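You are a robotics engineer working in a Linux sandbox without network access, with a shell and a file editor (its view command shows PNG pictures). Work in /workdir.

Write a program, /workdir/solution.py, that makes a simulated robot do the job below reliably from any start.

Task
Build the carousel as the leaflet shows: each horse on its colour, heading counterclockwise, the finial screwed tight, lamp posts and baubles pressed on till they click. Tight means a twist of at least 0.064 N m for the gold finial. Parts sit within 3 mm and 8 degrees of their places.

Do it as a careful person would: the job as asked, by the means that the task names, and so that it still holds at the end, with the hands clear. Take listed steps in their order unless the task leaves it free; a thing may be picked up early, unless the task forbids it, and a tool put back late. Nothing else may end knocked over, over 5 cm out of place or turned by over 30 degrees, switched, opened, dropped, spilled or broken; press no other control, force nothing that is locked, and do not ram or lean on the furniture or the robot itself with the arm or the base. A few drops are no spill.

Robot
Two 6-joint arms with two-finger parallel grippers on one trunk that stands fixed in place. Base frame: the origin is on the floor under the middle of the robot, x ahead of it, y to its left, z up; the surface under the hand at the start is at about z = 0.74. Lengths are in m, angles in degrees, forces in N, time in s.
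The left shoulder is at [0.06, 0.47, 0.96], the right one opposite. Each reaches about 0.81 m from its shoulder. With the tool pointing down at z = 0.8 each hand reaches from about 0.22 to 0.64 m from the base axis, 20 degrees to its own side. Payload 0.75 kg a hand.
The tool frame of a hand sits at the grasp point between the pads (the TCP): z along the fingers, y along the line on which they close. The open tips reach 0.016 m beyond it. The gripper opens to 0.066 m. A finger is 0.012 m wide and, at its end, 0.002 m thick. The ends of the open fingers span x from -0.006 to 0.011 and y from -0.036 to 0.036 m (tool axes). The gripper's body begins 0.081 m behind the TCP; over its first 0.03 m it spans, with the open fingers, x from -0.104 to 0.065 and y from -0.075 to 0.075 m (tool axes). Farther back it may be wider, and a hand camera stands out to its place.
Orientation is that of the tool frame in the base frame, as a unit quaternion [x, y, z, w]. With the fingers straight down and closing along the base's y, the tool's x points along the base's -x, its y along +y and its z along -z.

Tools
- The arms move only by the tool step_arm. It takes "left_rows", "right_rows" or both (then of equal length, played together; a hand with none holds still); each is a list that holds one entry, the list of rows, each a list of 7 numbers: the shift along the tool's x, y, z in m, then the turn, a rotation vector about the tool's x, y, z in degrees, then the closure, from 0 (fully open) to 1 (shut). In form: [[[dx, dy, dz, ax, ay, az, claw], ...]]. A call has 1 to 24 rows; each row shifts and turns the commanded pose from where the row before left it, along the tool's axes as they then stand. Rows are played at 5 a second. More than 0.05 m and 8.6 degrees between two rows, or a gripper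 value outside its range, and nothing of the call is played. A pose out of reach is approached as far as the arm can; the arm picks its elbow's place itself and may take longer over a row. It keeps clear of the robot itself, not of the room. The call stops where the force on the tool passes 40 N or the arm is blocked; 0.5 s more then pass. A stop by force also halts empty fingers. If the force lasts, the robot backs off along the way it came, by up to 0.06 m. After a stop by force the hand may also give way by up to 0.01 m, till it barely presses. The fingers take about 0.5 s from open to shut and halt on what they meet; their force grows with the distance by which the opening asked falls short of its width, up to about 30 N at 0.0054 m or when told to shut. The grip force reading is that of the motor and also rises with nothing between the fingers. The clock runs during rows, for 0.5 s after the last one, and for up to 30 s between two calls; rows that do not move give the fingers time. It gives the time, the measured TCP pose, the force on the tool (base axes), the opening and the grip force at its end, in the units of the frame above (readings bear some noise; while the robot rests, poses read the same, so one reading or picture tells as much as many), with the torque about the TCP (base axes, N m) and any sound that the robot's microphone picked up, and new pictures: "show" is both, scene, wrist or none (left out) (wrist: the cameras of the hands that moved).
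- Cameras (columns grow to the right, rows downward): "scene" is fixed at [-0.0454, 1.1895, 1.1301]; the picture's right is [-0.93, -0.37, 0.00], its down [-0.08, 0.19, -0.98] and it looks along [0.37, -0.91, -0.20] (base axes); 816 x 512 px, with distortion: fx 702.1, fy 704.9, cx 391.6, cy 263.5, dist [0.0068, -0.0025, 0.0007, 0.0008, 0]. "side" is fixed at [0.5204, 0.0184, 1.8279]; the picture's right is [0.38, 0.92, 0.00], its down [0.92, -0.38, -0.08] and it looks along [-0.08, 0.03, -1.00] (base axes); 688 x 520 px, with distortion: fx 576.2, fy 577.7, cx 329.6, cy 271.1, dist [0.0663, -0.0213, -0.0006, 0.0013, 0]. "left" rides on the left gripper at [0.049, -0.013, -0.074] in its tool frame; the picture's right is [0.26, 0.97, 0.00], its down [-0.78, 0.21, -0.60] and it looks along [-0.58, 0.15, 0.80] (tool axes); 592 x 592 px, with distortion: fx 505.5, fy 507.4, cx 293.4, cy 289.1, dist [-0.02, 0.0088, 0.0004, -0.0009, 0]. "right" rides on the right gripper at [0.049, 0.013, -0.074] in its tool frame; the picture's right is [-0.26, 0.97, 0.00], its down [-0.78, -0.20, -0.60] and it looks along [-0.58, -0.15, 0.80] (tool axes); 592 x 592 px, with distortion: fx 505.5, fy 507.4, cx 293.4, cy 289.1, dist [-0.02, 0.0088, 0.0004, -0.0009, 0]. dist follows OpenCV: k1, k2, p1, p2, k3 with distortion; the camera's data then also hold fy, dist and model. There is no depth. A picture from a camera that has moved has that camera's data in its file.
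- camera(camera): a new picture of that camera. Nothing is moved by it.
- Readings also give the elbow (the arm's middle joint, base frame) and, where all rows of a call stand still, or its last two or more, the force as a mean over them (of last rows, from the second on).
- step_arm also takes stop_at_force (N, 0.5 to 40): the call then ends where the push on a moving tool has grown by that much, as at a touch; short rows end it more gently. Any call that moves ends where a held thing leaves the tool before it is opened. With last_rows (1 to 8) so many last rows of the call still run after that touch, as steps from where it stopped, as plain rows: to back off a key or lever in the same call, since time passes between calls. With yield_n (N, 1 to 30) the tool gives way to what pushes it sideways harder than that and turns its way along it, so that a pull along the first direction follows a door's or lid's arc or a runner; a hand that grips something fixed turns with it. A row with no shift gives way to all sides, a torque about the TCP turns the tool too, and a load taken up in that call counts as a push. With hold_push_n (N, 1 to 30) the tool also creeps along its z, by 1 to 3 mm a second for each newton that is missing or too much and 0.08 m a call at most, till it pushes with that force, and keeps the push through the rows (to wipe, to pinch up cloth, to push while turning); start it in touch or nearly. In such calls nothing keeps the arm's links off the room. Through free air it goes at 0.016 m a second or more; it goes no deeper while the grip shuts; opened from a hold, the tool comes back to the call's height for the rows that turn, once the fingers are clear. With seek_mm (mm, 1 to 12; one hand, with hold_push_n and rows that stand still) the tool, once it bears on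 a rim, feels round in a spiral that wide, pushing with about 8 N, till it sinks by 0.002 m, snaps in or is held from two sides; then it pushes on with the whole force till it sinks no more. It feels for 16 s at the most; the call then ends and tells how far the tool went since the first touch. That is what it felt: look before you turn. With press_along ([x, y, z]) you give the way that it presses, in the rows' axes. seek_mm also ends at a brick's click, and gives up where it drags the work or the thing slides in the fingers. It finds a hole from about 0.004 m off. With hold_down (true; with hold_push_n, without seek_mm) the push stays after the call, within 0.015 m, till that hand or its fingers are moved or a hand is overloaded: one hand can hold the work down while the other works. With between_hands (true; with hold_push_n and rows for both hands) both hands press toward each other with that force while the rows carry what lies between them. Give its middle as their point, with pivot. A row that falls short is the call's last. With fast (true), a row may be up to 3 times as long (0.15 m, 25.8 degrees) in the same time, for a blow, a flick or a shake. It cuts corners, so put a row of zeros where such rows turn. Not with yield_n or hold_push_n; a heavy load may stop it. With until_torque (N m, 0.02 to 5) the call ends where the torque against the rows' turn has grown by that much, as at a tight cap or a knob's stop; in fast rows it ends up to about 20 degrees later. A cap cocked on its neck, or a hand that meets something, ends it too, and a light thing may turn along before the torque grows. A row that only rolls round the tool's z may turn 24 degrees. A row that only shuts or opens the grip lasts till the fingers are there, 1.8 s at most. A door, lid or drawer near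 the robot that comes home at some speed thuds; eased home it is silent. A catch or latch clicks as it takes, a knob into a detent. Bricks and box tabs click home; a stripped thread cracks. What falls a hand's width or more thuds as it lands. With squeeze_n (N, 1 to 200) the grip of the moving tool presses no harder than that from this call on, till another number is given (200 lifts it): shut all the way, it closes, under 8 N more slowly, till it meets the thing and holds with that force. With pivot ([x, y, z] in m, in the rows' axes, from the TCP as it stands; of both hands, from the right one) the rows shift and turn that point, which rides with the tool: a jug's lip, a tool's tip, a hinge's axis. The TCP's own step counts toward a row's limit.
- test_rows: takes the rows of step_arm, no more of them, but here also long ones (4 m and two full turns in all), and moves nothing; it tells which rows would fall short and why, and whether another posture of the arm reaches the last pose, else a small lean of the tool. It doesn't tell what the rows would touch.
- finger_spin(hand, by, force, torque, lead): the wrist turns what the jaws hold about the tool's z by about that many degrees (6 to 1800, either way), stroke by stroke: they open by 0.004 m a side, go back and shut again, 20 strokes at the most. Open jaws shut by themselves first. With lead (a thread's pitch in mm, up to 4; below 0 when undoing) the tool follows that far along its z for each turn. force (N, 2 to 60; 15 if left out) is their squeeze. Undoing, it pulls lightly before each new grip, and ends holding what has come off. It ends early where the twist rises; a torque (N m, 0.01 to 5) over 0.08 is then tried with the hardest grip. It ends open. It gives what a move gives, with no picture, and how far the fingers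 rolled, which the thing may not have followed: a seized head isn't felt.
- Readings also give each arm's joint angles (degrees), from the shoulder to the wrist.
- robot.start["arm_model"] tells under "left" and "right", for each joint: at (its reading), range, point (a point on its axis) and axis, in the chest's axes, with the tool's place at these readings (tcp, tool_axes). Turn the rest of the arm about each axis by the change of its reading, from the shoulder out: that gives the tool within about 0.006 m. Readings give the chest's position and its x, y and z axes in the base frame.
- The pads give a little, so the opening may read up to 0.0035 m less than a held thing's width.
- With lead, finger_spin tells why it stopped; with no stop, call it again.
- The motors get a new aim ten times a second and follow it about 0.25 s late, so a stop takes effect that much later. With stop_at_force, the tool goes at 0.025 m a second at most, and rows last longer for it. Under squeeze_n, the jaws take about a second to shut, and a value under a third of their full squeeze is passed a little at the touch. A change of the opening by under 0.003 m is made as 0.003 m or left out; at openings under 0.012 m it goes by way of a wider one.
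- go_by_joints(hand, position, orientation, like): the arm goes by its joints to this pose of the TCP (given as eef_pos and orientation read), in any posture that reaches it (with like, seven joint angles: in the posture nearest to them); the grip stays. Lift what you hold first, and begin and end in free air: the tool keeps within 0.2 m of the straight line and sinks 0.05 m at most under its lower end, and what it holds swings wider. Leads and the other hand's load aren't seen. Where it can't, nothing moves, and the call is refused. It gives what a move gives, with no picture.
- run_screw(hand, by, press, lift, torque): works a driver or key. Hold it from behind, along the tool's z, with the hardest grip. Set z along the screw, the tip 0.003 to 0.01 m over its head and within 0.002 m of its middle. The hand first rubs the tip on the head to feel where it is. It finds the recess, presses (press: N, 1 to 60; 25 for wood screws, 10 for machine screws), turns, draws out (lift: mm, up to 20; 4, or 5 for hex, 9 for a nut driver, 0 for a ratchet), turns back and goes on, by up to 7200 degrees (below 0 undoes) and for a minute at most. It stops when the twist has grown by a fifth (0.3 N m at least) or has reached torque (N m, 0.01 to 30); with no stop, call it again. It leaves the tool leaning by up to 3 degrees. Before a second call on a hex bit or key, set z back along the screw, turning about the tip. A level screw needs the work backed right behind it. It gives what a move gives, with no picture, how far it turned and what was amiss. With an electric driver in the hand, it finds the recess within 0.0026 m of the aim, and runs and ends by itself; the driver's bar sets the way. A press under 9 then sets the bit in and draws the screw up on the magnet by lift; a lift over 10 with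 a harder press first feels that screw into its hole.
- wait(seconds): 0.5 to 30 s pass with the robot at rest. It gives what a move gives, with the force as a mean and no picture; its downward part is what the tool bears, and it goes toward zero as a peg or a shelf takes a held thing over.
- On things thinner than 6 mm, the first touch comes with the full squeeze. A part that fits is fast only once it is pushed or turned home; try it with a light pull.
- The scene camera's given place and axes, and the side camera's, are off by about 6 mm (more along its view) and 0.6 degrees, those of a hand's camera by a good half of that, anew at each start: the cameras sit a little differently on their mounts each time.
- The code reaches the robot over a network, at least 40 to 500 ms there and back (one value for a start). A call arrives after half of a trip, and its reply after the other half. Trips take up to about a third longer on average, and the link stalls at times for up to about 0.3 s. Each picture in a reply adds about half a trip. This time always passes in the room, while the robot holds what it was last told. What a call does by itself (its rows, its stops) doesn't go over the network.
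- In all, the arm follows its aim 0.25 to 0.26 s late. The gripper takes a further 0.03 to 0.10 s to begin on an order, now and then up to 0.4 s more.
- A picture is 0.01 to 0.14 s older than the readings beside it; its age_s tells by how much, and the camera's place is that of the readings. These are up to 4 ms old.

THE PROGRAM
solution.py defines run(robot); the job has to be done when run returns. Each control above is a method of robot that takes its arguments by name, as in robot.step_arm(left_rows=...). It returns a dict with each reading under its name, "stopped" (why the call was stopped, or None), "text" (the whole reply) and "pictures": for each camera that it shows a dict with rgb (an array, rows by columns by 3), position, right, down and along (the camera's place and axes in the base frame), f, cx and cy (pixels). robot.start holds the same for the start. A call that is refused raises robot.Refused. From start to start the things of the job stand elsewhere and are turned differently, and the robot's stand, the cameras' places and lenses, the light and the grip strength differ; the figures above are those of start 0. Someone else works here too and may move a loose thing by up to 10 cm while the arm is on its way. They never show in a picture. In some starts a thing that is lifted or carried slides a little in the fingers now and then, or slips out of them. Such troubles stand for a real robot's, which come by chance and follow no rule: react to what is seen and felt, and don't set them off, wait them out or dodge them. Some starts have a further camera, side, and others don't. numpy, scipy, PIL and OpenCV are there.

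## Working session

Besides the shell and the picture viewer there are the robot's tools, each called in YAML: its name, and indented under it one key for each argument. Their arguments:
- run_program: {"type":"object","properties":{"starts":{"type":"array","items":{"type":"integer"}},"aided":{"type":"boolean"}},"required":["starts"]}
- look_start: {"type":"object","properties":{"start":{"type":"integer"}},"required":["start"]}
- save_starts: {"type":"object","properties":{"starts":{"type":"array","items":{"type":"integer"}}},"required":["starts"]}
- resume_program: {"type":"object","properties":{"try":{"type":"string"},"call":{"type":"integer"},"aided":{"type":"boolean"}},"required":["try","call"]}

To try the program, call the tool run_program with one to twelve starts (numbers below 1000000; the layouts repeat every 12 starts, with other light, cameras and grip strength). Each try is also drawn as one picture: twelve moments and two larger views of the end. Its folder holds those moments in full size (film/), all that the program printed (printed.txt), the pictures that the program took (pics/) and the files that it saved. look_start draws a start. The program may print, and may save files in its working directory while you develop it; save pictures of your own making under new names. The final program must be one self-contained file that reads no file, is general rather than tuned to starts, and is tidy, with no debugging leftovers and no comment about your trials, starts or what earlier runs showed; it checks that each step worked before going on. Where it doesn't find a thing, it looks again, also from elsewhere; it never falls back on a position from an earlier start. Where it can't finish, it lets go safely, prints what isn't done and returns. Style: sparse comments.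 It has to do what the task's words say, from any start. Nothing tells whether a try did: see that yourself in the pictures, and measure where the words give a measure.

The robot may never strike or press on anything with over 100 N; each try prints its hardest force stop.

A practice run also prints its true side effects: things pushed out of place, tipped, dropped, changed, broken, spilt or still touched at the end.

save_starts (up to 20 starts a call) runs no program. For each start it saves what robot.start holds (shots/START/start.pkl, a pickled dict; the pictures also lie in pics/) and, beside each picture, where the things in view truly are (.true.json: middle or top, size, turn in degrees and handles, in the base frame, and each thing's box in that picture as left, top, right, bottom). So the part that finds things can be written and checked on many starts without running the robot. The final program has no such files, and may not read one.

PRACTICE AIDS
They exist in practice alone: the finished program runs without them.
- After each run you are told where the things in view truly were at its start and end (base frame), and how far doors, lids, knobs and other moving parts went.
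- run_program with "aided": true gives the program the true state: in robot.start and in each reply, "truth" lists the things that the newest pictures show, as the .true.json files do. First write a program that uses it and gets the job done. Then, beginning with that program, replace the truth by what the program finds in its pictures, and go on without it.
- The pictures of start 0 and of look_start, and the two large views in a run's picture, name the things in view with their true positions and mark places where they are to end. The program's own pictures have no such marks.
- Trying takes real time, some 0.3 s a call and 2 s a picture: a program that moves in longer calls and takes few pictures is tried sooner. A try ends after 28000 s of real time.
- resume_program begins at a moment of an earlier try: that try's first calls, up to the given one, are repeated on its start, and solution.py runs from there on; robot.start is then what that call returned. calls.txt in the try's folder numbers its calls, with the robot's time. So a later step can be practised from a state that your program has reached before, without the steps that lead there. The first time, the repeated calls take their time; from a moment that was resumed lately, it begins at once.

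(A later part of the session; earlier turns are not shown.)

```bash
cd /workdir; cat src/30_vision.py src/40_arm.py
```

```text
# ---------------------------------------------------------------- pictures

# Colour and its share, then middle and spread of log(r/g), log(b/g) and log brightness, with the tray as neutral grey.
SHADES = np.array([
    (WOOD, 0.75, 0.15, -0.28, 0.58, 0.03, 0.035, 0.12),
    (WOOD, 0.25, 0.17, -0.31, 0.25, 0.03, 0.04, 0.3),
    (GREY, 0.8, 0, 0, 0.03, 0.025, 0.025, 0.15),
    (GREY, 0.2, 0.02, -0.02, -0.3, 0.03, 0.035, 0.2),
    (GOLD, 0.12, 0.12, -0.55, 0.6, 0.08, 0.15, 0.15),
    (GOLD, 0.55, 0.29, -0.8, 0.2, 0.05, 0.12, 0.3),
    (GOLD, 0.33, 0.4, -1, 0.05, 0.07, 0.18, 0.3),
    (WHITE, 0.35, 0.04, -0.16, 0.62, 0.03, 0.04, 0.15),
    (WHITE, 0.4, 0.01, -0.05, 0.65, 0.03, 0.04, 0.13),
    (WHITE, 0.25, 0.08, -0.16, 0.2, 0.05, 0.06, 0.25),
    (PURPLE, 1, 0.31, 0.55, 0.2, 0.06, 0.1, 0.35),
    (TEAL, 1, -0.7, -0.1, 0.1, 0.25, 0.05, 0.35),
    (PINK, 1, 0.62, 0.2, 0.45, 0.1, 0.08, 0.3),
    (BLACK, 1, 0.08, -0.11, -0.95, 0.06, 0.06, 0.3),
])
WOOD_TINT = np.array([0.56, 0.4, 0.12])
HUE_BINS, LIGHT_BINS = 0.25 * np.sinh(np.linspace(-2.7, 2, 70)), np.linspace(-1.8, 1, 26)


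def colour_odds():
    """The odds of each colour for every bin of the three features."""
    features = combos(HUE_BINS, HUE_BINS, LIGHT_BINS).T
    odds = np.zeros((HOLE + 1, len(features)), np.float32)
    for colour, share, *row in SHADES:
        off = (((features - row[:3]) / row[3:]) ** 2).sum(1)
        odds[int(colour)] += share * (1 + off / 8) ** -5.5 / np.prod(row[3:])
    odds[OTHER] += 0.5
    odds /= odds.sum(0)
    odds[PALE] = odds[WHITE] + odds[GREY]
    return odds


ODDS = colour_odds()


def cast(origin, rays, scene):
    """For each ray: distance, colour and index of the first of the scene's (shape, pose) pairs that it meets."""
    far = np.full(len(rays), np.inf)
    colour, which = np.full(len(rays), -1), np.full(len(rays), -1)
    for index, (shape, pose) in enumerate(scene):
        eye, own = (origin - pose[:3, 3]) @ pose[:3, :3], rays @ pose[:3, :3]
        near = np.flatnonzero(norm(np.cross(own, shape.middle - eye), axis=1) < shape.radius)
        corners = shape.corners - eye
        front = (corners[:, 0] * shape.normals).sum(1) < -1e-9
        if not len(near) or not front.any():
            continue
        a, b, c = corners[front].transpose(1, 0, 2)
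        volume = (a * np.cross(b, c)).sum(1, keepdims=True)
        u, v, w = (np.float32(own[near]) @ np.float32(np.cross(p, q) / volume).T for p, q in ((b, c), (c, a), (a, b)))
        closeness = np.where(np.minimum(np.minimum(u, v), w) >= -1e-4, u + v + w, 0)
        first = closeness.argmax(1)
        distance = 1 / (closeness[np.arange(len(near)), first] + 1e-9)
        nearer = distance < np.minimum(far[near], 10)
        hit = near[nearer]
        far[hit], colour[hit], which[hit] = distance[nearer], shape.colours[front][first[nearer]], index
    return far, colour, which


def ground(points):
    """Height of the table, the tray or the deck under these points."""
    x, y = points[..., 0], points[..., 1]
    on_tray = (x > TRAY_LOW[0]) & (x < TRAY_HIGH[0]) & (y > TRAY_LOW[1]) & (y < TRAY_HIGH[1])
    return np.where(x * x + y * y < DECK_RADIUS ** 2, 0, np.where(on_tray, TRAY_Z, TABLE_Z))


class View:
    """One picture, freed of distortion, with the pose of its camera."""

    def __init__(self, picture):
        self.focal = np.array([picture["f"], picture.get("fy", picture["f"])])
        self.centre = np.array([picture["cx"], picture["cy"]])
        lens = np.array([[self.focal[0], 0, self.centre[0]], [0, self.focal[1], self.centre[1]], [0, 0, 1]])
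        self.rgb = cv2.undistort(picture["rgb"], lens, np.array(picture.get("dist", np.zeros(5)), float))
        self.size = np.array(self.rgb.shape[1::-1])
        u, _, vt = np.linalg.svd(np.c_[picture["right"], picture["down"], picture["along"]])
        self.read = frame(u @ vt, picture["position"])
        self.pose = self.read
        self.shades = self.covered = None
        self.screens = []

    def project(self, points):
        local = (points - self.pose[:3, 3]) @ self.pose[:3, :3]
        return local[..., :2] / np.maximum(local[..., 2:], 1e-3) * self.focal + self.centre

    def rays(self, pixels):
        flat = (np.asarray(pixels, float) - self.centre) / self.focal
        return unit(np.concatenate([flat, np.ones(flat.shape[:-1] + (1,))], -1)) @ self.pose[:3, :3].T

    def on_level(self, pixels, z):
        rays = self.rays(pixels)
        return self.pose[:3, 3] + rays * (z - self.pose[2, 3]) / np.minimum(rays[..., 2:], -1e-3)

    def holds(self, pixels, margin=2):
        return ((pixels > margin) & (pixels < self.size - 1 - margin)).all(-1)

    def white_point(self):
        """Log colour of the tray in this picture's light, judged from the tray and table in view."""
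        pixels = combos(range(8, self.size[0], 10), range(8, self.size[1], 10)).T.astype(int)
        shade = np.log(self.rgb[pixels[:, 1], pixels[:, 0]] + 6.0)
        points = self.on_level(pixels, TRAY_Z)
        bare = (np.abs(points[:, :2] - (-0.05, 0)) < (0.24, 0.55)).all(1) & (shade.max(1) > 4.2)
        warmth = shade[:, 0] - shade[:, 2]
        tray = bare & (ground(points) == TRAY_Z) & (warmth < 0.25) & (norm(points[:, :2], axis=1) > 0.1)
        table = bare & (ground(points) == TABLE_Z) & (warmth > 0.25) & (shade[:, 0] < np.log(256))
        votes = np.r_[shade[tray], shade[table] - WOOD_TINT]
        return np.median(votes, 0) if len(votes) > 150 else None

    def features(self, white):
        shade = np.log(cv2.GaussianBlur(np.float32(self.rgb), (0, 0), 0.8) + 6) - np.float32(white)
        return np.dstack([shade[..., 0] - shade[..., 1], shade[..., 2] - shade[..., 1], shade.max(2)])

    def classify(self, white):
        bins = [np.searchsorted((edges[1:] + edges[:-1]) / 2, feature)
                for edges, feature in zip((HUE_BINS, HUE_BINS, LIGHT_BINS), np.moveaxis(self.features(white), 2, 0))]
        self.shades = np.int32((bins[0] * len(HUE_BINS) + bins[1]) * len(LIGHT_BINS) + bins[2])

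    def index(self, pixels):
        index = np.clip(pixels + 0.5, 0, self.size - 1).astype(int)
        return index[..., 1], index[..., 0]

    def share(self, pixels, colours):
        """How surely each pixel has the given colour."""
        return ODDS[colours, self.shades[self.index(pixels)]]

    def cover(self, things):
        """Marks where these (shape, pose) pairs and the fingers stand in the picture."""
        self.covered = np.zeros(self.rgb.shape[:2], np.uint8)
        for shape, pose in [*things, *self.screens]:
            corners = apply(pose, shape.corners)
            facing = ((self.pose[:3, 3] - corners[:, 0]) * (shape.normals @ pose[:3, :3].T)).sum(1) > 0
            ahead = ((corners - self.pose[:3, 3]) @ self.pose[:3, 2]).max(1) > 0.01
            if self.holds(self.project(corners), -200).any():
                for triangle in np.int32(np.clip(self.project(corners[facing & ahead]), -3e4, 3e4)):
                    cv2.fillConvexPoly(self.covered, triangle, 1)
        self.covered = cv2.dilate(self.covered, np.ones((3, 3), np.uint8))

    def shows(self, pixels):
        return self.holds(pixels) & (self.covered[self.index(pixels)] == 0)

    def outline(self, shape, pose, others=(), pitch=5):
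        """Points on the visible edges of a shape: place, picture normal and the colours behind and ahead."""
        eye = self.pose[:3, 3]
        facing = (((eye - pose[:3, 3]) @ pose[:3, :3] - shape.corners[:, 0]) * shape.normals).sum(1) > 0
        a, b = facing[shape.sides.T]
        ends = apply(pose, shape.edges[(a != b) | (a & shape.marked)].reshape(-1, 3)).reshape(-1, 2, 3)
        ends = ends[((ends - eye) @ self.pose[:3, 2] > 0.01).any(1)]
        reach = np.maximum(norm(ends.mean(1) - eye, axis=1), 0.03)
        across = norm(np.cross(ends[:, 1] - ends[:, 0], unit(ends.mean(1) - eye)), axis=1)
        marks = np.r_[0, np.cumsum(across / reach * self.focal[0])]
        along = np.arange(pitch / 2, marks[-1], max(pitch, marks[-1] / 700))
        edge = np.searchsorted(marks, along) - 1
        step = ends[edge, 1] - ends[edge, 0]
        points = ends[edge, 0] + step * ((along - marks[edge]) / np.diff(marks)[edge])[:, None]
        pixels = self.project(points)
        tangents = unit(self.project(points + unit(step) * 1e-4) - pixels)
        normals = tangents[:, ::-1] * (1, -1)
        inside = self.holds(pixels, 5)
        points, pixels, normals = points[inside], pixels[inside], normals[inside]
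        scene = [(shape, pose), *others, *self.screens]
        rays = self.rays(np.r_[pixels - 1.2 * normals, pixels + 1.2 * normals])
        far, colour, which = (v.reshape(2, -1) for v in cast(eye, rays, scene))
        depth = norm(points - eye, axis=1)
        own = (which == 0) & (np.abs(far - depth) < 0.004 + 0.012 * depth)
        clear = (far > depth - 0.002) | own
        keep = own.any(0) & clear.all(0) & (colour[0] != colour[1])
        colour = np.where((which == 0) | (colour == colour[::-1]), colour, -1)
        keep &= ((colour >= 0) & (colour != OTHER)).any(0)
        return points[keep], normals[keep], colour[:, keep]

    def match(self, points, normals, colours, reach):
        """Looks along each normal for the edge; gives its pixel and a weight from 0 to 1."""
        steps = np.arange(-reach - 4, reach + 4.1)
        pixels = self.project(points)
        line = pixels[:, None] + normals[:, None] * steps[:, None]
        aside = normals[:, None, ::-1] * (1, -1)
        profile = np.log(6 + sum(cv2.remap(self.rgb, np.float32(line + k * aside), None, cv2.INTER_LINEAR)
                                 / 3 for k in (-1.2, 0, 1.2)))
        linear = np.exp(profile)
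        slope = linear[:, 2:] - linear[:, :-2]
        slope = norm(slope, axis=2) + norm(slope - slope.mean(2, keepdims=True), axis=2)
        strength = slope[:, 3:-3]

        def sides(values):
            n = len(steps) - 8
            return ((values[:, 1:1 + n] + values[:, 2:2 + n]) / 2, (values[:, 6:6 + n] + values[:, 7:7 + n]) / 2)

        fit = np.zeros_like(strength)
        light = sides(profile.mean(2))
        for side, colour in enumerate(colours):
            found = sides(self.share(line, np.maximum(colour, 0)[:, None]))
            contrast = np.where((colour == HOLE)[:, None], np.clip(3 * (light[1 - side] - light[side]), 0, 1),
                                found[side] * (1 - found[1 - side]))
            fit = np.maximum(fit, contrast * ((colour >= 0) & (colour != OTHER))[:, None])
        dark = np.maximum(*sides(self.share(line, BLACK))) * ~np.isin(colours, (BLACK, HOLE, OTHER)).any(0)[:, None]
        peak = (strength >= slope[:, 2:-4]) & (strength > slope[:, 4:-2]) & self.holds(line[:, 4:-4])
        merit = peak * (0.08 + 0.92 * fit) * (1 - 0.9 * dark) * np.minimum(strength / 25, 1)
        best = (merit * np.sqrt(strength) * np.exp(-0.7 * (steps[4:-4] / reach) ** 2)).argmax(1)
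        rows = np.arange(len(points))
        before, top, after = (slope[rows, best + 3 + k] for k in (-1, 0, 1))
        offset = steps[best + 4] + np.clip(0.5 * (before - after) / (before - 2 * top + after - 1e-6), -1, 1)
        return pixels + normals * offset[:, None], merit[rows, best]

    def slopes(self, points, normals, about):
        """How far each point moves along its picture normal per nudge of its body about a point."""
        local = (points - self.pose[:3, 3]) @ self.pose[:3, :3]
        pull = normals * self.focal / local[:, 2:]
        pull = np.c_[pull, -(pull * local[:, :2]).sum(1) / local[:, 2]] @ self.pose[:3, :3].T
        return np.c_[pull, np.cross(points - about, pull)]

    def evidence(self, shape, pose, others, reach, about, pitch=5):
        """Normal equations for a nudge of the shape, and how many of its edge points were seen and met."""
        points, normals, colours = self.outline(shape, pose, others, pitch)
        if len(points) < 4:
            return np.zeros((0, 6)), np.zeros(0), np.zeros(0)
        found, weight = self.match(points, normals, colours, reach)
        return self.slopes(points, normals, about), ((found - self.project(points)) * normals).sum(1), weight


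def solve(slopes, offsets, weights, stiffness, pull, reach):
    """Robust least squares for a nudge; the prior has this stiffness and wants the nudge `pull`."""
    nudge, noise = np.zeros(6), max(0.5, reach / 5)
    for scale in (4, 2.5, 1.5, 1):
        w = weights / (1 + ((offsets - slopes @ nudge) / (noise * scale)) ** 2) ** 2 / noise ** 2 / 4
        firmness = slopes.T @ (w[:, None] * slopes) + stiffness
        nudge = np.linalg.solve(firmness, slopes.T @ (w * offsets) + stiffness @ pull)
    return nudge, firmness


def fit_shape(shape, pose, views, prior, others=(), reaches=(8, 5, 3, 2)):
    """Fits a pose to the edges in the views. prior(pose) gives a stiffness and the nudge that it wants.

    Returns the pose, the share of edge points that were met, their number, and the pose's stiffness."""
    for reach in reaches:
        about = apply(pose, shape.middle[None])[0]
        slopes, offsets, weights = (np.concatenate(v) for v in zip(*(
            view.evidence(shape, pose, others, reach, about) for view in views)))
        nudge, firmness = solve(slopes, offsets, weights, *prior(pose), reach)
        pose = shift(*about) @ twist(nudge) @ shift(*-about) @ pose
    met = np.minimum(2 * weights, 1) / (1 + ((offsets - slopes @ nudge) / 1.2) ** 4)
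    return pose, met.sum() / (len(met) + 3), len(met), firmness


# ---------------------------------------------------------------- arms

UPPER_ARM, FOREARM, HAND = np.array([0.06, 0, 0.3]), 0.3, 0.1997
JOINT_LOW = np.array([-175, -104, 2, -175, -105, -175]) * DEG
JOINT_HIGH = np.array([175, 70, 178, 175, 126, 175]) * DEG
FULL_OPENING = 66 * MM
FRICTION = np.array([0.26, 0.85, 0.42, 0.15, 0.18, 0.3]) * DEG
COMPLIANCE = np.array([0.38, 0.29, 0.25, 0.5, 0.34, 1.75]) * DEG
JITTER = np.array([0.08, 0.2, 0.25, 0.3, 0.25, 0.3]) * DEG
RUNWAY, RUNWAY_TILTS = 9 * MM, combos(*[(-2, -1, 0, 1, 2)] * 3).T * DEG
SHOULDER = np.eye(6)[1]
PARKED = np.array([0, -17, 110, 0, 85, 0]) * DEG
WORKPLACE = shift(0.52, 0, 0.79)
# Spread of the joint zeros, of the camera on its bracket and of the shoulder's place beside the deck.
ERROR_SPREAD = np.r_[[2.5 * DEG] * 6, [3.5 * MM] * 3, [0.4 * DEG] * 3, 0.05, 0.05, 0.012, 0.7 * DEG, 0.7 * DEG, 3 * DEG]
READING_SPREAD = np.r_[[0.15 * MM] * 3, [0.045 * DEG] * 3]


def links(q):
    """Frames of the upper arm, the forearm and the tool, seen from the shoulder."""
    q = np.moveaxis(q, -1, 0)
    upper = turn(Z, q[0]) @ turn(Y, q[1])
    fore = upper @ shift(*UPPER_ARM) @ turn(Y, q[2])
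    return upper, fore, fore @ shift(z=FOREARM) @ turn(Z, q[3]) @ turn(Y, q[4]) @ turn(Z, q[5]) @ shift(z=HAND)


def angles(tool, near=None):
    """The joint angles of tool poses seen from the shoulder, with the wrist posture nearest to `near`."""
    wrist = tool[..., :3, 3] - HAND * tool[..., :3, 2]
    span, upper = norm(wrist, axis=-1), norm(UPPER_ARM)
    waist = np.arctan2(wrist[..., 1], wrist[..., 0])
    slope = np.arccos(wrist[..., 2] / span)
    lift = slope - np.arccos(np.clip((upper ** 2 + span ** 2 - FOREARM ** 2) / (2 * upper * span), -1, 1))
    droop = slope + np.arccos(np.clip((FOREARM ** 2 + span ** 2 - upper ** 2) / (2 * FOREARM * span), -1, 1))
    lift = lift - np.arctan2(UPPER_ARM[0], UPPER_ARM[2])
    rest = turn(Y, -droop) @ turn(Z, -waist) @ tool
    q = np.stack([waist, lift, droop - lift, np.arctan2(rest[..., 1, 2], rest[..., 0, 2]),
                  np.arccos(np.clip(rest[..., 2, 2], -1, 1)), np.arctan2(rest[..., 2, 1], -rest[..., 2, 0])], -1)
    flipped = wrap(q * (1, 1, 1, 1, -1, 1) + (0, 0, 0, np.pi, 0, np.pi))
    if near is None:
        flip = np.abs(q[..., 3]) > 110 * DEG
    else:
        flip = np.abs(wrap(flipped - near)).sum(-1) < np.abs(wrap(q - near)).sum(-1)
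    return np.where(flip[..., None], flipped, q)


def sag(q):
    """How far the soft joints hang beyond their command under the arm's own weight."""
    upper, fore, tool = links(q)
    hand = 0.1 * tool[..., :3, 2] - 0.03 * tool[..., :3, 0]
    outward = np.stack([np.cos(q[..., 0]), np.sin(q[..., 0]), 0 * q[..., 0]], -1)
    elbow, forearm, reach = ((v * outward).sum(-1) for v in (fore[..., :3, 3], FOREARM * fore[..., :3, 2], hand))
    moment = np.cross(hand, (0, 0, -1))
    pitch = (fore @ turn(Z, q[..., 3]))[..., :3, 1]
    return DEG * np.stack([0 * elbow, 3.8 * elbow + 1.5 * forearm + 0.5 * reach, 1.9 * forearm + 1.5 * reach,
                           4 * (moment * fore[..., :3, 2]).sum(-1), 2.5 * (moment * pitch).sum(-1),
                           5 * (moment * tool[..., :3, 2]).sum(-1)], -1)


def jacobian(q, point):
    """Shift and turn of a point on the tool (in tool axes) per radian of each joint."""
    poses = links(q + 1e-6 * np.eye(7, 6, -1))[2] @ shift(*point)
    return np.array([gap(poses[0], pose) for pose in poses[1:]]).T / 1e-6


def strain(q):
    """A cost for awkward postures, infinite where the arm cannot work."""
    room = np.minimum(q - JOINT_LOW, JOINT_HIGH - q).min(-1) / DEG
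    bend, pitch = q[..., 2] / DEG, np.abs(q[..., 4]) / DEG
    cost = sum(most * np.clip((soft - value) / (soft - hard), 0, None) ** 2 + np.where(value < hard, np.inf, 0)
               for value, hard, soft, most in ((room, 5, 14, 1), (bend, 29, 52, 1.5), (pitch, 13, 40, 3)))
    return cost + np.where(np.abs(q[..., 0]) > 100 * DEG, np.inf, 0)


class Arm:
    """One arm: its calibration against the deck and its moves. Joint angles q are as read."""

    def __init__(self, robot, side):
        self.robot, self.side = robot, side
        sign = 1 if side == "right" else -1
        self.signs = np.array([sign, 1, 1, sign, 1, sign])
        self.shoulder = shift(*np.add(robot.start["chest position"], robot.start["arm_model"][side]["point"][1]))
        self.whites, self.sounds = [], []
        self.note(robot.start)
        self.aim, self.bias, self.claw = self.q - sag(self.q), np.zeros(6), 0.0
        self.command = links(self.aim)[2]
        self.bracket = inv(self.shoulder @ links(self.q)[2]) @ View(robot.start["pictures"][side]).read
        self.stand = inv(WORKPLACE) @ self.shoulder
        self.errors, self.sightings = np.zeros(18), []
        self.part = self.hold = self.run = None

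    def note(self, reply):
        def read(name):
            return np.array(reply[f"{self.side}_{name}"], float)

        tool = frame(Rotation.from_quat(read("orientation")).as_matrix(), read("eef_pos"))
        self.q = angles(inv(self.shoulder) @ tool, np.delete(read("joint angles"), 2) * DEG * self.signs)
        self.wrench, self.opening = np.r_[read("contact_force"), read("moment")], float(read("opening"))
        self.reply = reply
        self.sounds += [str(reply["heard"])] if reply.get("heard") else []

    @property
    def base(self):
        return self.stand @ twist(self.errors[12:])

    @property
    def mount(self):
        return self.bracket @ twist(self.errors[6:12])

    def tool(self, q=None):
        return self.base @ links((self.q if q is None else q) + self.errors[:6])[2]

    def held(self):
        return self.tool() @ self.hold

    def joints(self, tool, near=None):
        return angles(inv(self.base) @ tool, near) - self.errors[:6]

    def cameras(self, q, errors):
        return self.stand @ twist(errors[12:]) @ links(q + errors[:6])[2] @ self.bracket @ twist(errors[6:12])

    def calibrate(self, q, camera, firmness):
        """Takes in one more measured camera pose and fits the arm's errors to all of them."""
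        spread = inv(firmness) + np.diag(READING_SPREAD ** 2)
        self.sightings.append((q, camera, np.linalg.cholesky(inv(spread)).T))
        qs, cameras, weights = (np.array(v) for v in zip(*self.sightings))

        def misses(errors):
            return (weights @ gap(cameras, self.cameras(qs, errors))[..., None])[..., 0]

        trust = np.ones(len(qs))
        for _ in range(5):
            now = misses(self.errors)
            slopes = np.stack([misses(self.errors + step) - now for step in 1e-5 * np.diag(ERROR_SPREAD)], -1) / 1e-5
            slopes, now = (slopes * trust[:, None, None]).reshape(-1, 18), (now * trust[:, None]).ravel()
            self.errors = self.errors - ERROR_SPREAD * np.linalg.solve(
                slopes.T @ slopes + np.eye(18), slopes.T @ now + self.errors / ERROR_SPREAD)
            trust = 1 / np.sqrt(1 + (misses(self.errors) ** 2).sum(1) / 40)
        return norm(misses(self.errors)[-1])

    def swing(self, q):
        """Goes by the joints, straight to this posture; False if the robot refuses."""
        aim = q - sag(q) + FRICTION * np.clip((q - self.q) / FRICTION, -1, 1)
        tool = self.shoulder @ links(aim)[2]
        try:
            self.note(self.robot.go_by_joints(hand=self.side, position=tool[:3, 3].tolist(),
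                                              orientation=Rotation.from_matrix(tool[:3, :3]).as_quat().tolist(),
                                              like=np.insert(aim * self.signs / DEG, 2, 0).tolist()))
        except self.robot.Refused:
            return False
        self.aim, self.command, self.bias = aim, links(aim)[2], np.zeros(6)
        self.take_stock()
        return True

    def take_stock(self, stop_expected=False):
        """Raises Trouble if the last move lost the part or was stopped."""
        stop, part = self.reply["stopped"], self.part
        if stop:
            self.aim, self.command = self.q, links(self.q)[2]
        if part and (self.opening < MM or "left the tool" in str(stop)):
            self.release(self.held(), MISSING)
            raise Trouble(f"the {part.kind.name} slipped out of the hand")
        if stop and not stop_expected:
            raise Trouble(f"the {self.side} arm was stopped")

    def release(self, pose, state):
        self.part.pose, self.part.state = pose, state
        self.part = self.hold = None

    def play(self, aims, opening=None, **options):
        """Plays these commanded postures, one a row."""
        if opening is not None:
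            self.claw = float(np.clip(1 - opening / FULL_OPENING, 0, 1))
        path = [self.aim]
        for aim in aims:
            if np.abs(aim - path[-1]).max() > 60 * DEG:
                raise Trouble(f"the {self.side} arm cannot follow that path")
            for pieces in itertools.count(1):
                postures = np.linspace(path[-1], aim, pieces + 1)
                steps = gap(links(postures[:-1])[2], links(postures[1:])[2])
                if (norm(steps.reshape(-1, 2, 3), axis=2) < (0.045, 8.3 * DEG)).all():
                    break
            path += list(postures[1:])
        for first in range(1, len(path), 24):
            rows = []
            for self.aim in path[first:first + 24]:
                step = untwist(inv(self.command) @ links(self.aim)[2])
                shifted, turned = step[:3].round(4), (step[3:] / DEG).round(2)
                self.command = self.command @ twist(np.r_[shifted, turned * DEG])
                rows.append([*shifted.tolist(), *turned.tolist(), self.claw])
            self.note(self.robot.step_arm(**{f"{self.side}_rows": [rows]}, **options))
            self.take_stock("until_torque" in options)
            if self.reply["stopped"]:
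                break

    def rest(self, rows=1, opening=None, **options):
        self.play([self.aim] * rows, opening, **options)

    def course(self, tools, pace):
        """Commands that take the tool straight through these poses, allowing for sag and friction."""
        aims, start, q = [], self.tool(), self.q
        drag = np.clip((self.aim - self.bias - q + sag(q)) / FRICTION, -1, 1)
        for tool in tools:
            step = gap(start, tool)
            count = int(max(norm(step[:3]) / pace, norm(step[3:]) / (7.7 * DEG))) + 1
            for share in np.arange(1, count + 1) / count:
                before, q = q, self.joints(nudged(start, step * share), q)
                drag = np.clip(drag + (q - before) / (0.06 * DEG), -1, 1)
                aims.append(q - sag(q) + FRICTION * drag + self.bias)
            start = tool
        return aims

    def glide(self, *tools, pace=0.02, **options):
        self.play(self.course(tools, pace), **options)

    def slacken(self, **options):
        """Takes all push off the tool."""
        self.play([self.q - sag(self.q)], **options)

    def motions(self, point):
        """How a point of the tool moves per radian of each joint."""
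        return self.base[:3, :3] @ jacobian(self.q + self.errors[:6], point)[:3]

    def give(self, force, point):
        """The change of command that makes a point of the tool push with this force."""
        return COMPLIANCE * (force @ self.motions(point))

    def land(self, tool, **options):
        """Rises and comes down on this pose with every joint sliding, so that friction acts alike each time."""
        q, drag = self.joints(tool, self.q), FRICTION * np.sign(self.run)
        here, there = self.q - sag(self.q) - drag, q - sag(q) + self.bias
        top = there - drag - 2 * self.run
        end = there + drag
        self.play([here, here - self.run / 2, top, top, end - 1.5 * self.run, end - self.run, end, end], **options)

    def poise(self, tool, point, tolerance, tries=4):
        """Lands on a pose in free air till a point of the tool is near enough, learning how far the joints fall short."""
        q, place = self.joints(tool, self.q), tool @ shift(*point)
        tops = [nudged(place, np.r_[0, 0, RUNWAY, tilt]) for tilt in RUNWAY_TILTS]
        runs = q - self.joints(np.array(tops) @ shift(*-point), q)
        self.run = runs[((np.abs(runs) / JITTER).min(1) - np.abs(runs).max(1) // (8 * DEG)).argmax()]
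        for attempt in range(tries):
            self.land(tool)
            self.bias = self.bias + (q - self.q) / (1.2 + attempt)
            if norm(apply(self.tool(), [point])[0] - place[:3, 3]) < tolerance:
                break

    def lift(self, height, **options):
        """Goes straight up, drawing in where the arm would be stretched too far."""
        tool = raised(self.tool(), height)
        inward = unit(np.r_[(self.base - tool)[:2, 3], 0])
        tools = shift(*np.outer(inward, np.arange(0, height, 3 * MM))) @ tool
        self.glide(tools[np.argmax(self.joints(tools, self.q)[:, 2] + self.errors[2] > 22 * DEG)], **options)

    def locate(self, view):
        """Gives a view of this arm its camera's pose and the fingers that stand in it."""
        tool = self.tool(view.q)
        view.pose = tool @ self.mount
        view.screens = [(FINGER, tool @ shift(y=view.opening / 2)), (FINGER_MATE, tool @ shift(y=-view.opening / 2))]

    def look(self):
        self.rest(show="wrist")
        view = View(self.reply["pictures"][self.side])
        view.arm, view.q, view.opening = self, self.q, self.opening
        self.locate(view)
        white = view.white_point()
        if white is not None and self.part is None:
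            self.whites.append(white)
        view.classify(np.median(self.whites or [(4.9, 4.85, 4.8)], 0))
        return view
```

```bash
cd /workdir; cat src/50_room.py src/60_deck.py src/62_parts.py
```

```text
# ---------------------------------------------------------------- room to move

CELL = 1.5 * MM
CORNER = np.array([-0.45, -0.8])
FLOOR_PLAN = CORNER + CELL * np.moveaxis(np.mgrid[:600, :1068], 0, -1)
TRAVEL_MARGINS = np.array([3, 10, 20]) * MM
JOINT_WEIGHTS = np.array([1, 1, 0.8, 0.35, 0.35, 0.2])


def hand_points():
    """Points on a fingertip, on the rest of that finger and on the hand's body, in tool axes."""
    body = prism(oblong(-20, 22, -77, 77), -98, -72, BLACK) + prism(oblong(20, 64, -25, 25), -93, -69, BLACK)
    body += prism(oblong(-113, -65, -22, 22), -134, -98, BLACK) + prism(oblong(-65, 20, -25, 25), -130, -90, BLACK)
    body += lathe([(38, -240), (38, -130, BLACK)], 12)
    tip = np.r_[FINGER.vertices, FINGER.points]
    finger = np.r_[FINGER.vertices, Shape([(c / MM, BLACK) for c in FINGER.corners], 9).points]
    return tip[tip[:, 2] > -8 * MM], finger[finger[:, 2] <= -8 * MM], Shape(body, 15)


TIP_POINTS, FINGER_POINTS, BODY = hand_points()
BODY_POINTS = BODY.points
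SLEEVE = Shape(lathe([(0, 0), (40, 0, BLACK), (40, 330), (0, 330)], 8), 22)


def limbs(arm):
    """The (shape, pose) pairs of an arm from the elbow on."""
    _, fore, tool = (arm.base @ link for link in links(arm.q + arm.errors[:6]))
    return [(FINGER, tool @ shift(y=arm.opening / 2)), (FINGER_MATE, tool @ shift(y=-arm.opening / 2)), (BODY, tool),
            (SLEEVE, fore)]


def burden(arm):
    return [(arm.part.shape, arm.tool() @ arm.hold)] if arm.part else []


def cells(points):
    return np.clip(((points[..., :2] - CORNER) / CELL + 0.5).astype(int), 0, np.array(FLOOR_PLAN.shape[:2]) - 1)


def stamp(heights, shape, pose):
    """Raises the height map to cover a shape."""
    points = apply(pose, np.r_[shape.points, shape.vertices])
    np.maximum.at(heights, tuple(cells(points).T), points[:, 2])


class Terrain:
    """A height map of everything that the hands must stay clear of, and the things that hang above it."""

    def __init__(self, heights, things=(), hanging=()):
        self.heights, self.widened = heights.copy(), {}
        for shape, pose in things:
            stamp(self.heights, shape, pose)
        self.hanging = hanging and cKDTree(np.concatenate([apply(pose, shape.points[:600]) for shape, pose in hanging]))

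    def height(self, points, margin):
        size = 2 * round(margin / CELL) + 1
        if size not in self.widened:
            self.widened[size] = cv2.dilate(self.heights, cv2.getStructuringElement(cv2.MORPH_ELLIPSE, (size, size)))
        index = cells(points)
        return self.widened[size][index[..., 0], index[..., 1]]

    def headroom(self, poses, points, margin):
        """For each pose, the least height of its points over all that lies within the margin of them."""
        rooms = [np.zeros(0)]
        for first in range(0, len(poses), 400):
            placed_points = apply(np.float32(poses[first:first + 400]), np.float32(points))
            rooms.append((placed_points[..., 2] - self.height(placed_points, margin)).min(1))
        return np.concatenate(rooms)

    def clears(self, tools, opening, extra=0.0):
        """Whether the hand is free at each of these poses; extra widens its margins."""
        free = np.ones(len(tools), bool)
        for points, margin, lift in ((TIP_POINTS, 1.5 * MM, -1.5 * MM), (FINGER_POINTS, 3 * MM, 0)):
            points = points + (0, opening / 2, 0)
            free[free] = self.headroom(tools[free], np.r_[points, points * (1, -1, 1)], margin + extra) > lift
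        free[free] = self.headroom(tools[free], BODY_POINTS, 9 * MM + extra) > 5 * MM + extra
        return free

    def passes(self, arm, postures, margin):
        """Whether the hand and its load keep this far from everything in each posture."""
        fingers = np.r_[FINGER.vertices, FINGER_POINTS] + (0, arm.opening / 2, 0)
        points = np.r_[fingers, fingers * (1, -1, 1), BODY_POINTS]
        if arm.part:
            points = np.r_[points, apply(arm.hold, arm.part.shape.points[:400])]
        tools = arm.tool(postures)
        free = (self.headroom(tools, points, margin) > margin) & self.spares(arm, postures)
        if self.hanging:
            sleeves = arm.base @ links(postures[free] + arm.errors[:6])[1]
            limb = np.concatenate([apply(tools[free], points[::2]), apply(sleeves, SLEEVE.points)], 1)
            free[free] = np.isinf(self.hanging.query(limb, distance_upper_bound=margin + 12 * MM)[0]).all(1)
        return free

    def spares(self, arm, postures):
        """Whether the forearm is free in each posture."""
        return self.headroom(arm.base @ links(postures + arm.errors[:6])[1], SLEEVE.points, 15 * MM) > 5 * MM


def detours(arm, q):
    """Postures above and behind this one."""
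    lifted = q - np.array([6, 14, 26])[:, None] * DEG * SHOULDER
    backed = arm.joints(shift(z=np.array([0.01, 0.04, 0.06])) @ arm.tool(q) @ shift(z=np.array([-0.04, -0.04, -0.1])), q)
    return np.r_[lifted, backed, [np.r_[q[0], PARKED[1:5], q[5]]]]


def travel(arm, goal, terrain):
    """Takes the arm to a posture by its joints, round what is in the way."""
    def level(postures):
        return sum(terrain.passes(arm, postures, margin) for margin in TRAVEL_MARGINS)

    def blocked(a, b):
        path = np.linspace(a, b, 3 + int(norm((b - a) * JOINT_WEIGHTS) / (1.2 * DEG)))
        from_ends = norm(arm.tool(path)[:, None, :3, 3] - arm.tool(ends)[:, :3, 3], axis=2)
        needed = np.minimum((end_levels + np.maximum(from_ends // (20 * MM) - 1, -0.5)).min(1), len(TRAVEL_MARGINS))
        return (level(path) < np.floor(needed)).any()

    ends = np.array([arm.q, goal])
    end_levels = level(ends)
    nodes = np.r_[detours(arm, arm.q), detours(arm, goal)]
    share = RANDOM.uniform(0, 1, (80, 1))
    scatter = RANDOM.normal((0, -12, 0, 0, 0, 0), (14, 14, 20, 25, 25, 25), (80, 6)) * DEG
    nodes = np.r_[nodes, share * arm.q + (1 - share) * goal + scatter]
    nodes = nodes[np.isfinite(strain(nodes + arm.errors[:6]))]
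    nodes = np.r_[ends, nodes[terrain.passes(arm, nodes, TRAVEL_MARGINS[-1])]]
    lengths = norm((nodes - nodes[:, None]) * JOINT_WEIGHTS, axis=2) + 20 * DEG
    here, checked, refusals = 0, set(), 0
    for _ in range(300):
        costs, onward = dijkstra(lengths, indices=1, return_predecessors=True)
        if not np.isfinite(costs[here]):
            break
        route = [here]
        while route[-1] != 1:
            route.append(onward[route[-1]])
        a, b = next((leg for leg in zip(route, route[1:]) if leg not in checked), route[:2])
        if (a, b) not in checked:
            checked.add((a, b))
            if not blocked(nodes[a], nodes[b]):
                continue
        elif swing_far(arm, nodes[b]):
            if b == 1:
                return
            here = b
            continue
        elif (refusals := refusals + 1) > 3:
            break
        lengths[a, b] = lengths[b, a] = np.inf
    raise NoWay(f"the {arm.side} arm finds no free way")


def swing_far(arm, goal, depth=2):
    """Swings to a posture, by halves where the robot refuses the whole way."""
    return arm.swing(goal) or depth > 0 and swing_far(arm, (arm.q + goal) / 2, depth - 1) and swing_far(
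        arm, goal, depth - 1)


def viewpoints(arm, target, distances, terrain, margin):
    """Postures from which the arm's camera faces the target: the postures, their lines of sight and costs."""
    azimuth, lean, spin, distance = combos(range(0, 360, 30), (8, 22, 36, 50, 64), range(0, 360, 30), distances)
    cameras = turn(Z, azimuth * DEG) @ turn(Y, np.pi - lean * DEG) @ turn(Z, spin * DEG) @ arm.mount
    cameras[:, :3, 3] = target - cameras[:, :3, 2] * distance[:, None]
    q = arm.joints(cameras @ inv(arm.mount))
    cost = strain(q + arm.errors[:6])
    good = np.isfinite(cost)
    good[good] = terrain.passes(arm, q[good], margin)
    return q[good], cameras[good, :3, 2], cost[good]

# ---------------------------------------------------------------- finding the deck

def deck_pattern(yaw, step):
    """Weights for the colours of the deck's top as seen from above, turned by yaw."""
    xy = np.moveaxis(np.mgrid[-26:27, -26:27], 0, -1).reshape(-1, 2) * step
    eye = np.array([0, 0, 2.0])
    colour = cast(eye, unit(np.c_[xy, 0 * xy[:, 0]] - eye), [(DECK, turn(Z, yaw))])[1].reshape(53, 53)
    top = (colour >= 0) & (colour != HOLE)
    return {c: np.float32((colour == c) / (colour == c).sum() - (c != WOOD) * 2 * (top & (colour != c)) / top.sum())
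            for c in (WOOD, PURPLE, TEAL, PINK)}


def spot_deck(view, span, yaws, step=3 * MM):
    """Where the deck's colours fit best, as a pose, or None."""
    half = round(span / step) + 26
    xy = np.moveaxis(np.mgrid[-half:half + 1, -half:half + 1], 0, -1) * step
    pixels = view.project(np.dstack([xy, 0 * xy[..., 0]]))
    maps = {c: np.float32(view.share(pixels, c) * view.holds(pixels)) for c in (WOOD, PURPLE, TEAL, PINK)}
    best, pose = 1.7, None
    for yaw in yaws:
        score = sum(cv2.matchTemplate(maps[c], weights, cv2.TM_CCORR) for c, weights in deck_pattern(yaw, step).items())
        if score.max() > best:
            i, j = np.unravel_index(score.argmax(), score.shape)
            best, pose = score.max(), shift(*xy[i + 26, j + 26]) @ turn(Z, yaw)
    return pose


def sight_deck(view, guess=None, others=()):
    """Measures the camera's pose against the deck and adds it to the arm's calibration."""
    start = np.eye(4) if guess is None else guess
    stiffness = np.diag(np.repeat([1 / 0.02, 1 / (4 * DEG)], 3) ** 2)
    reaches = (4, 3, 2) if guess is None else (14, 10, 7, 5, 3, 2, 2)
    pose, met, count, firmness = fit_shape(DECK, start, [view], lambda p: (stiffness, gap(p, start)), others, reaches)
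    if met < 0.55 or met * count < 40:
        return None
    camera = inv(pose) @ view.pose
    lever = np.eye(6)
    lever[:3, 3:] = -np.cross(camera[:3, 3] - DECK.middle, np.eye(3))
    return camera, lever.T @ (firmness - 0.9 * stiffness) @ lever

# ---------------------------------------------------------------- finding the parts

class Kind:
    """A sort of part. `period` is the turn about its axis after which it is the same (0: round), `rests` are the
    tilts at which it stands or lies, `mouth` is how deep it goes into or onto its place, `grip` is the height and
    width of the piece that the fingers take, and `pinches` are height, width, least and greatest skew of the odd
    grips that do for moving it."""

    def __init__(self, name, shape, colour, period, rests, mouth, grip, pinches=()):
        self.name, self.shape, self.colour = name, shape, colour
        self.period, self.rests, self.mouth = period * DEG, np.array(rests) * DEG, mouth * MM
        self.grip_height, self.width = np.array(grip) * MM
        self.pinches = np.reshape(pinches, (-1, 4)) * (MM, MM, DEG, DEG)


POST = Kind("lamp post", post_shape(), GOLD, 0, (0, 90, 90, 90, 70, 110), 5.3, (34, 13.4),
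            [(4, 13.6, 0, 25), (32, 13.4, 0, 25), (38, 13.4, 0, 25), (23, 46, 78, 90)])
BAUBLE = Kind("bauble", bauble_shape(), PURPLE, 0, (0, 83, 83, 83, 50, 130), 4.8, (12.5, 16),
              [(14.3, 16.3, 0, 30), (14.3, 16.3, 30, 90)])
FINIAL = Kind("finial", finial_shape(), GOLD, 0, (0, 86, 86, 108), 2, (8, 24), [(6, 24, 0, 25), (22, 15.6, 0, 30)])
LOWER, UPPER = (Kind(f"{name} column", column_shape(colour), colour, 90, (0, 90), 10, (43, 34), [(30, 34, 0, 15)])
                for name, colour in (("lower", TEAL), ("upper", WHITE)))
CANOPY = Kind("canopy", canopy_shape(), PINK, 90, (0, 0, 8), 54, (38, 30))
HORSES = [Kind(f"{name} horse", horse_shape(colour), colour, 360, (0, 90), 10, (80, 4))
          for name, colour in zip(("purple", "white", "pink", "teal"), PATCHES)]
SEARCH_ORDER = [CANOPY, HORSES[0], HORSES[2], HORSES[3], LOWER, UPPER, HORSES[1], BAUBLE, FINIAL, POST]
SEARCH_AREA = np.dstack([FLOOR_PLAN, ground(FLOOR_PLAN)])[1::3, 1::3]


def facing(kind, pose, goal):
    """The equal of the goal that is nearest to this attitude of a part."""
    angle = np.arctan2(*(inv(goal) @ pose)[1::-1, 0])
    return goal @ turn(Z, kind.period * round(angle / kind.period) if kind.period else angle)


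def socketed(poses):
    return (norm(poses[..., None, :2, 3] - TRAY_SOCKETS, axis=-1).min(-1) < 8 * MM) & (poses[..., 2, 2] > 0.99)


def dropped(shape, poses):
    """The poses lowered or raised till the shape touches the ground or the floor of a socket."""
    points = apply(poses, shape.vertices[::1 + len(shape.vertices) // 90])
    return shift(z=(ground(points) - points[..., 2]).max(1) - SOCKET_DEPTH * socketed(poses)) @ poses


def likeness(shape, poses, views, count=90):
    """For each pose, how well the pictures show the shape's colours there and not beside it; 1 at best."""
    owner = shape.owner[:count]
    points, colours = apply(poses, shape.points[:count]), shape.colours[owner]
    normals = shape.normals[owner] @ np.swapaxes(poses[:, :3, :3], 1, 2)
    agreed, seen = np.zeros((2, 2, len(poses)))
    for view in views:
        facing = (unit(view.pose[:3, 3] - points) * normals).sum(-1)
        pixels = view.project(np.array([points, points + 3 * MM * normals]))
        weight = np.clip([3 * facing, 1.6 - 4 * np.abs(facing)], 0, 1) * view.shows(pixels) * (colours < OTHER)
        agreed, seen = agreed + (view.share(pixels, colours) * weight).sum(2), seen + weight.sum(2)
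    inside, beside = agreed / (seen + 0.02 * len(owner) * (1 + len(views)))
    return inside - 0.6 * beside


def best_views(point, views, count):
    """The nearest views that show this point."""
    showing = [v for v in views if v.shows(v.project(point + 0.008 * np.eye(4, 3, -1))).any()]
    return sorted(showing, key=lambda v: norm(v.pose[:3, 3] - point))[:count]


def poll(points, views, colours):
    """The share of the views that show one of these colours at each point."""
    votes, voters = 0, 0.4
    for view in views:
        pixels = view.project(points)
        shown = view.shows(pixels) & (unit(view.pose[:3, 3] - points)[..., 2] > 0.35)
        votes, voters = votes + sum(view.share(pixels, colour) for colour in colours) * shown, voters + shown
    return np.float32(votes / voters)


def disc_mask(radius):
    return cv2.getStructuringElement(cv2.MORPH_ELLIPSE, (2 * radius + 1,) * 2)


def colour_spots(colour, views, area, count):
    """Places above these cells of the search area where the views agree on a colour."""
    points = SEARCH_AREA[area] + np.array([7, 17, 30, 46])[:, None, None] * (0, 0, MM)
    votes = np.zeros((len(points), *area.shape), np.float32)
    votes[:, area] = np.maximum(poll(points, views, [colour]) - 0.5 * poll(points, views, [WOOD, GREY]), 0)
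    votes = np.array([cv2.GaussianBlur(layer, (0, 0), 0.6) for layer in votes])
    top = votes.max(0)
    peaks = (top >= cv2.dilate(top, disc_mask(3))) & (top > 0.12) & area
    return points[votes.argmax(0)[peaks], np.flatnonzero(peaks[area])][np.argsort(-top[peaks])[:count]]


def guess_poses(kind, spot, views, count=400):
    """Resting poses of a part about this spot that look most like the pictures, and the best likeness."""
    shape = kind.shape
    spins = RANDOM.uniform(0, 2 * np.pi, (2, count))
    if kind in HORSES:
        spins[1] = RANDOM.choice((-90, 90), count) * DEG
    poses = turn(Z, spins[0]) @ turn(Y, RANDOM.choice(kind.rests, count)) @ turn(Z, spins[1])
    anchors = RANDOM.choice(shape.points[shape.colours[shape.owner] == kind.colour], (count, 2)).mean(1)
    poses[:, :3, 3] = spot - apply(poses, anchors[:, None])[:, 0]
    poses = dropped(shape, poses)
    scores = likeness(shape, poses, views, 50)
    return poses[np.argsort(-scores)[:32]], scores.max()


def climb(shape, poses, views):
    """Slides and turns each pose on the ground toward more likeness, keeping fewer and fewer of them."""
    for size, keep in ((1, 24), (0.8, 16), (0.7, 10), (0.5, 6), (0.35, 4), (0.25, 3)):
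        steps = size * RANDOM.normal(0, 1, (3, len(poses), 200 // len(poses)))
        steps[:, :, 0] = 0
        middles = apply(poses, shape.middle[None])
        tries = shift(*steps[:2] * (2.5 * MM + shape.radius / 25)) @ shift(*middles.T).swapaxes(0, 1) @ turn(
            Z, steps[2] * 7 * MM / shape.radius) @ shift(*-middles.T).swapaxes(0, 1) @ poses[:, None]
        tries = dropped(shape, tries.reshape(-1, 4, 4))
        scores = likeness(shape, tries, views).reshape(len(poses), -1)
        best = np.argsort(-scores.max(1))[:keep]
        poses = tries.reshape(len(poses), -1, 4, 4)[best, scores[best].argmax(1)]
    return poses, scores[best].max(1)


def anchored(kind, start, spread=(5, 5, 5, 10, 10, 10), axes=None):
    """A prior for fit_shape that holds a part near the pose `start`, with this spread in mm and degrees
    along and about the frame `axes`, or about the part's middle."""
    middle = shift(*kind.shape.middle)
    axes = shift(*(start @ middle)[:3, 3]) if axes is None else axes
    spread = np.array(spread) * np.repeat([MM, DEG], 3)

    def prior(pose):
        lever = np.eye(6)
        lever[:3, 3:] = np.cross(axes[:3, 3] - (pose @ middle)[:3, 3], np.eye(3))
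        root = np.kron(np.eye(2), axes[:3, :3].T) @ lever / spread[:, None]
        stiffness = root.T @ root
        if not kind.period:
            stiffness[3:, 3:] += 1e6 * np.outer(pose[:3, 2], pose[:3, 2])
        return stiffness, gap(pose @ middle, start @ middle)
    return prior


def search(kind, views, things, wanted, area, least):
    """Poses of up to so many parts of a kind, in views that are covered by the things known so far."""
    found, guesses, shape = [], [], kind.shape
    for spot in colour_spots(kind.colour, views, area, 10 + 3 * wanted):
        near = best_views(spot, views, 5)
        if near:
            guesses.append((*guess_poses(kind, spot, near, 800 if kind in HORSES else 400), near))
    guesses.sort(key=lambda guess: -guess[1])
    fits = []
    for poses, _, near in guesses[:4 + 2 * wanted]:
        poses, scores = climb(shape, poses, near)
        if scores[0] > 0.2:
            starts = [poses[0], *(p for p in poses[1:] if norm(p[:3, 2] - poses[0][:3, 2]) > 0.4)]
            fits += [refine(kind, start, near, things) for start in starts + look_alikes(kind, poses[0])]
    for pose, quality in sorted(fits, key=lambda fit: -fit[1]):
        if len(found) < wanted and quality > least and not any(overlap(shape, pose, shape, other) for other in found):
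            found.append(pose)
    return found


def look_alikes(kind, pose):
    """Poses that are easily taken for this one."""
    if kind in (BAUBLE, FINIAL):
        bulk = np.array([0, 0, 11 * MM if kind is BAUBLE else 7 * MM])
        turns = np.r_[[np.eye(4)], turn(Z, np.arange(0, 360, 45) * DEG) @ turn(Y, kind.rests[1])]
        return list(dropped(kind.shape, shift(*apply(pose, [bulk])[0]) @ turns @ shift(*-bulk)))
    poses = [pose]
    if kind.period == 90 * DEG:
        poses += [pose @ turn(Z, angle * DEG) for angle in ((45,) if kind is CANOPY else (30, 60))]
    if kind in (LOWER, POST) and abs(pose[2, 2]) < 0.85 or kind in HORSES:
        middle = apply(pose, kind.shape.middle[None])[0]
        poses += [shift(*middle) @ turn(Z, np.pi) @ shift(*-middle) @ p for p in poses]
    return poses[1:]


def refine(kind, start, views, things, prior=None, reaches=(7, 4, 3, 2)):
    """Fits a part's edges; gives the pose and how good it is, from 0 to 1."""
    near = [(shape, pose) for shape, pose in things if norm(pose[:3, 3] - start[:3, 3]) < 0.3]
    pose, met, _, _ = fit_shape(kind.shape, start, views[:4], prior or anchored(kind, start), near, reaches)
    return pose, np.sqrt(met * max(likeness(kind.shape, pose[None], views, 300)[0], 0))


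def squared(kind, pose, views, others):
    """A column's pose, turned about its axis till its square ends lie on edges in the pictures."""
    key = Shape([(corners, index % OTHER) for index, (corners, _) in enumerate(key_faces(kind.colour))])
    poses = pose @ turn(Z, np.arange(-45, 45) * DEG)
    scores = np.zeros(len(poses))
    for view in views:
        shade = cv2.GaussianBlur(np.log(np.float32(view.rgb) + 20), (0, 0), 0.7)
        for index, turned in enumerate(poses):
            points, normals, _ = view.outline(key, turned, [(BARREL, pose), *others], 1.5)
            if len(points):
                a, b = (cv2.remap(shade, np.float32(view.project(points) + k * normals)[None], None, cv2.INTER_LINEAR)[0]
                        for k in (-1, 1))
                scores[index] += (np.sqrt(norm(a - b, axis=1).clip(0, 0.4)) - 0.22).sum()
    return poses[cv2.GaussianBlur(scores[:, None], (0, 0), 1.2).argmax()]


def overlap(shape, pose, other, other_pose):
    """Whether two shapes stand in the same place."""
    distances = cKDTree(apply(other_pose, other.points)).query(apply(pose, shape.points[:200]))[0]
    return (distances < 2.5 * MM).mean() > 0.2
```

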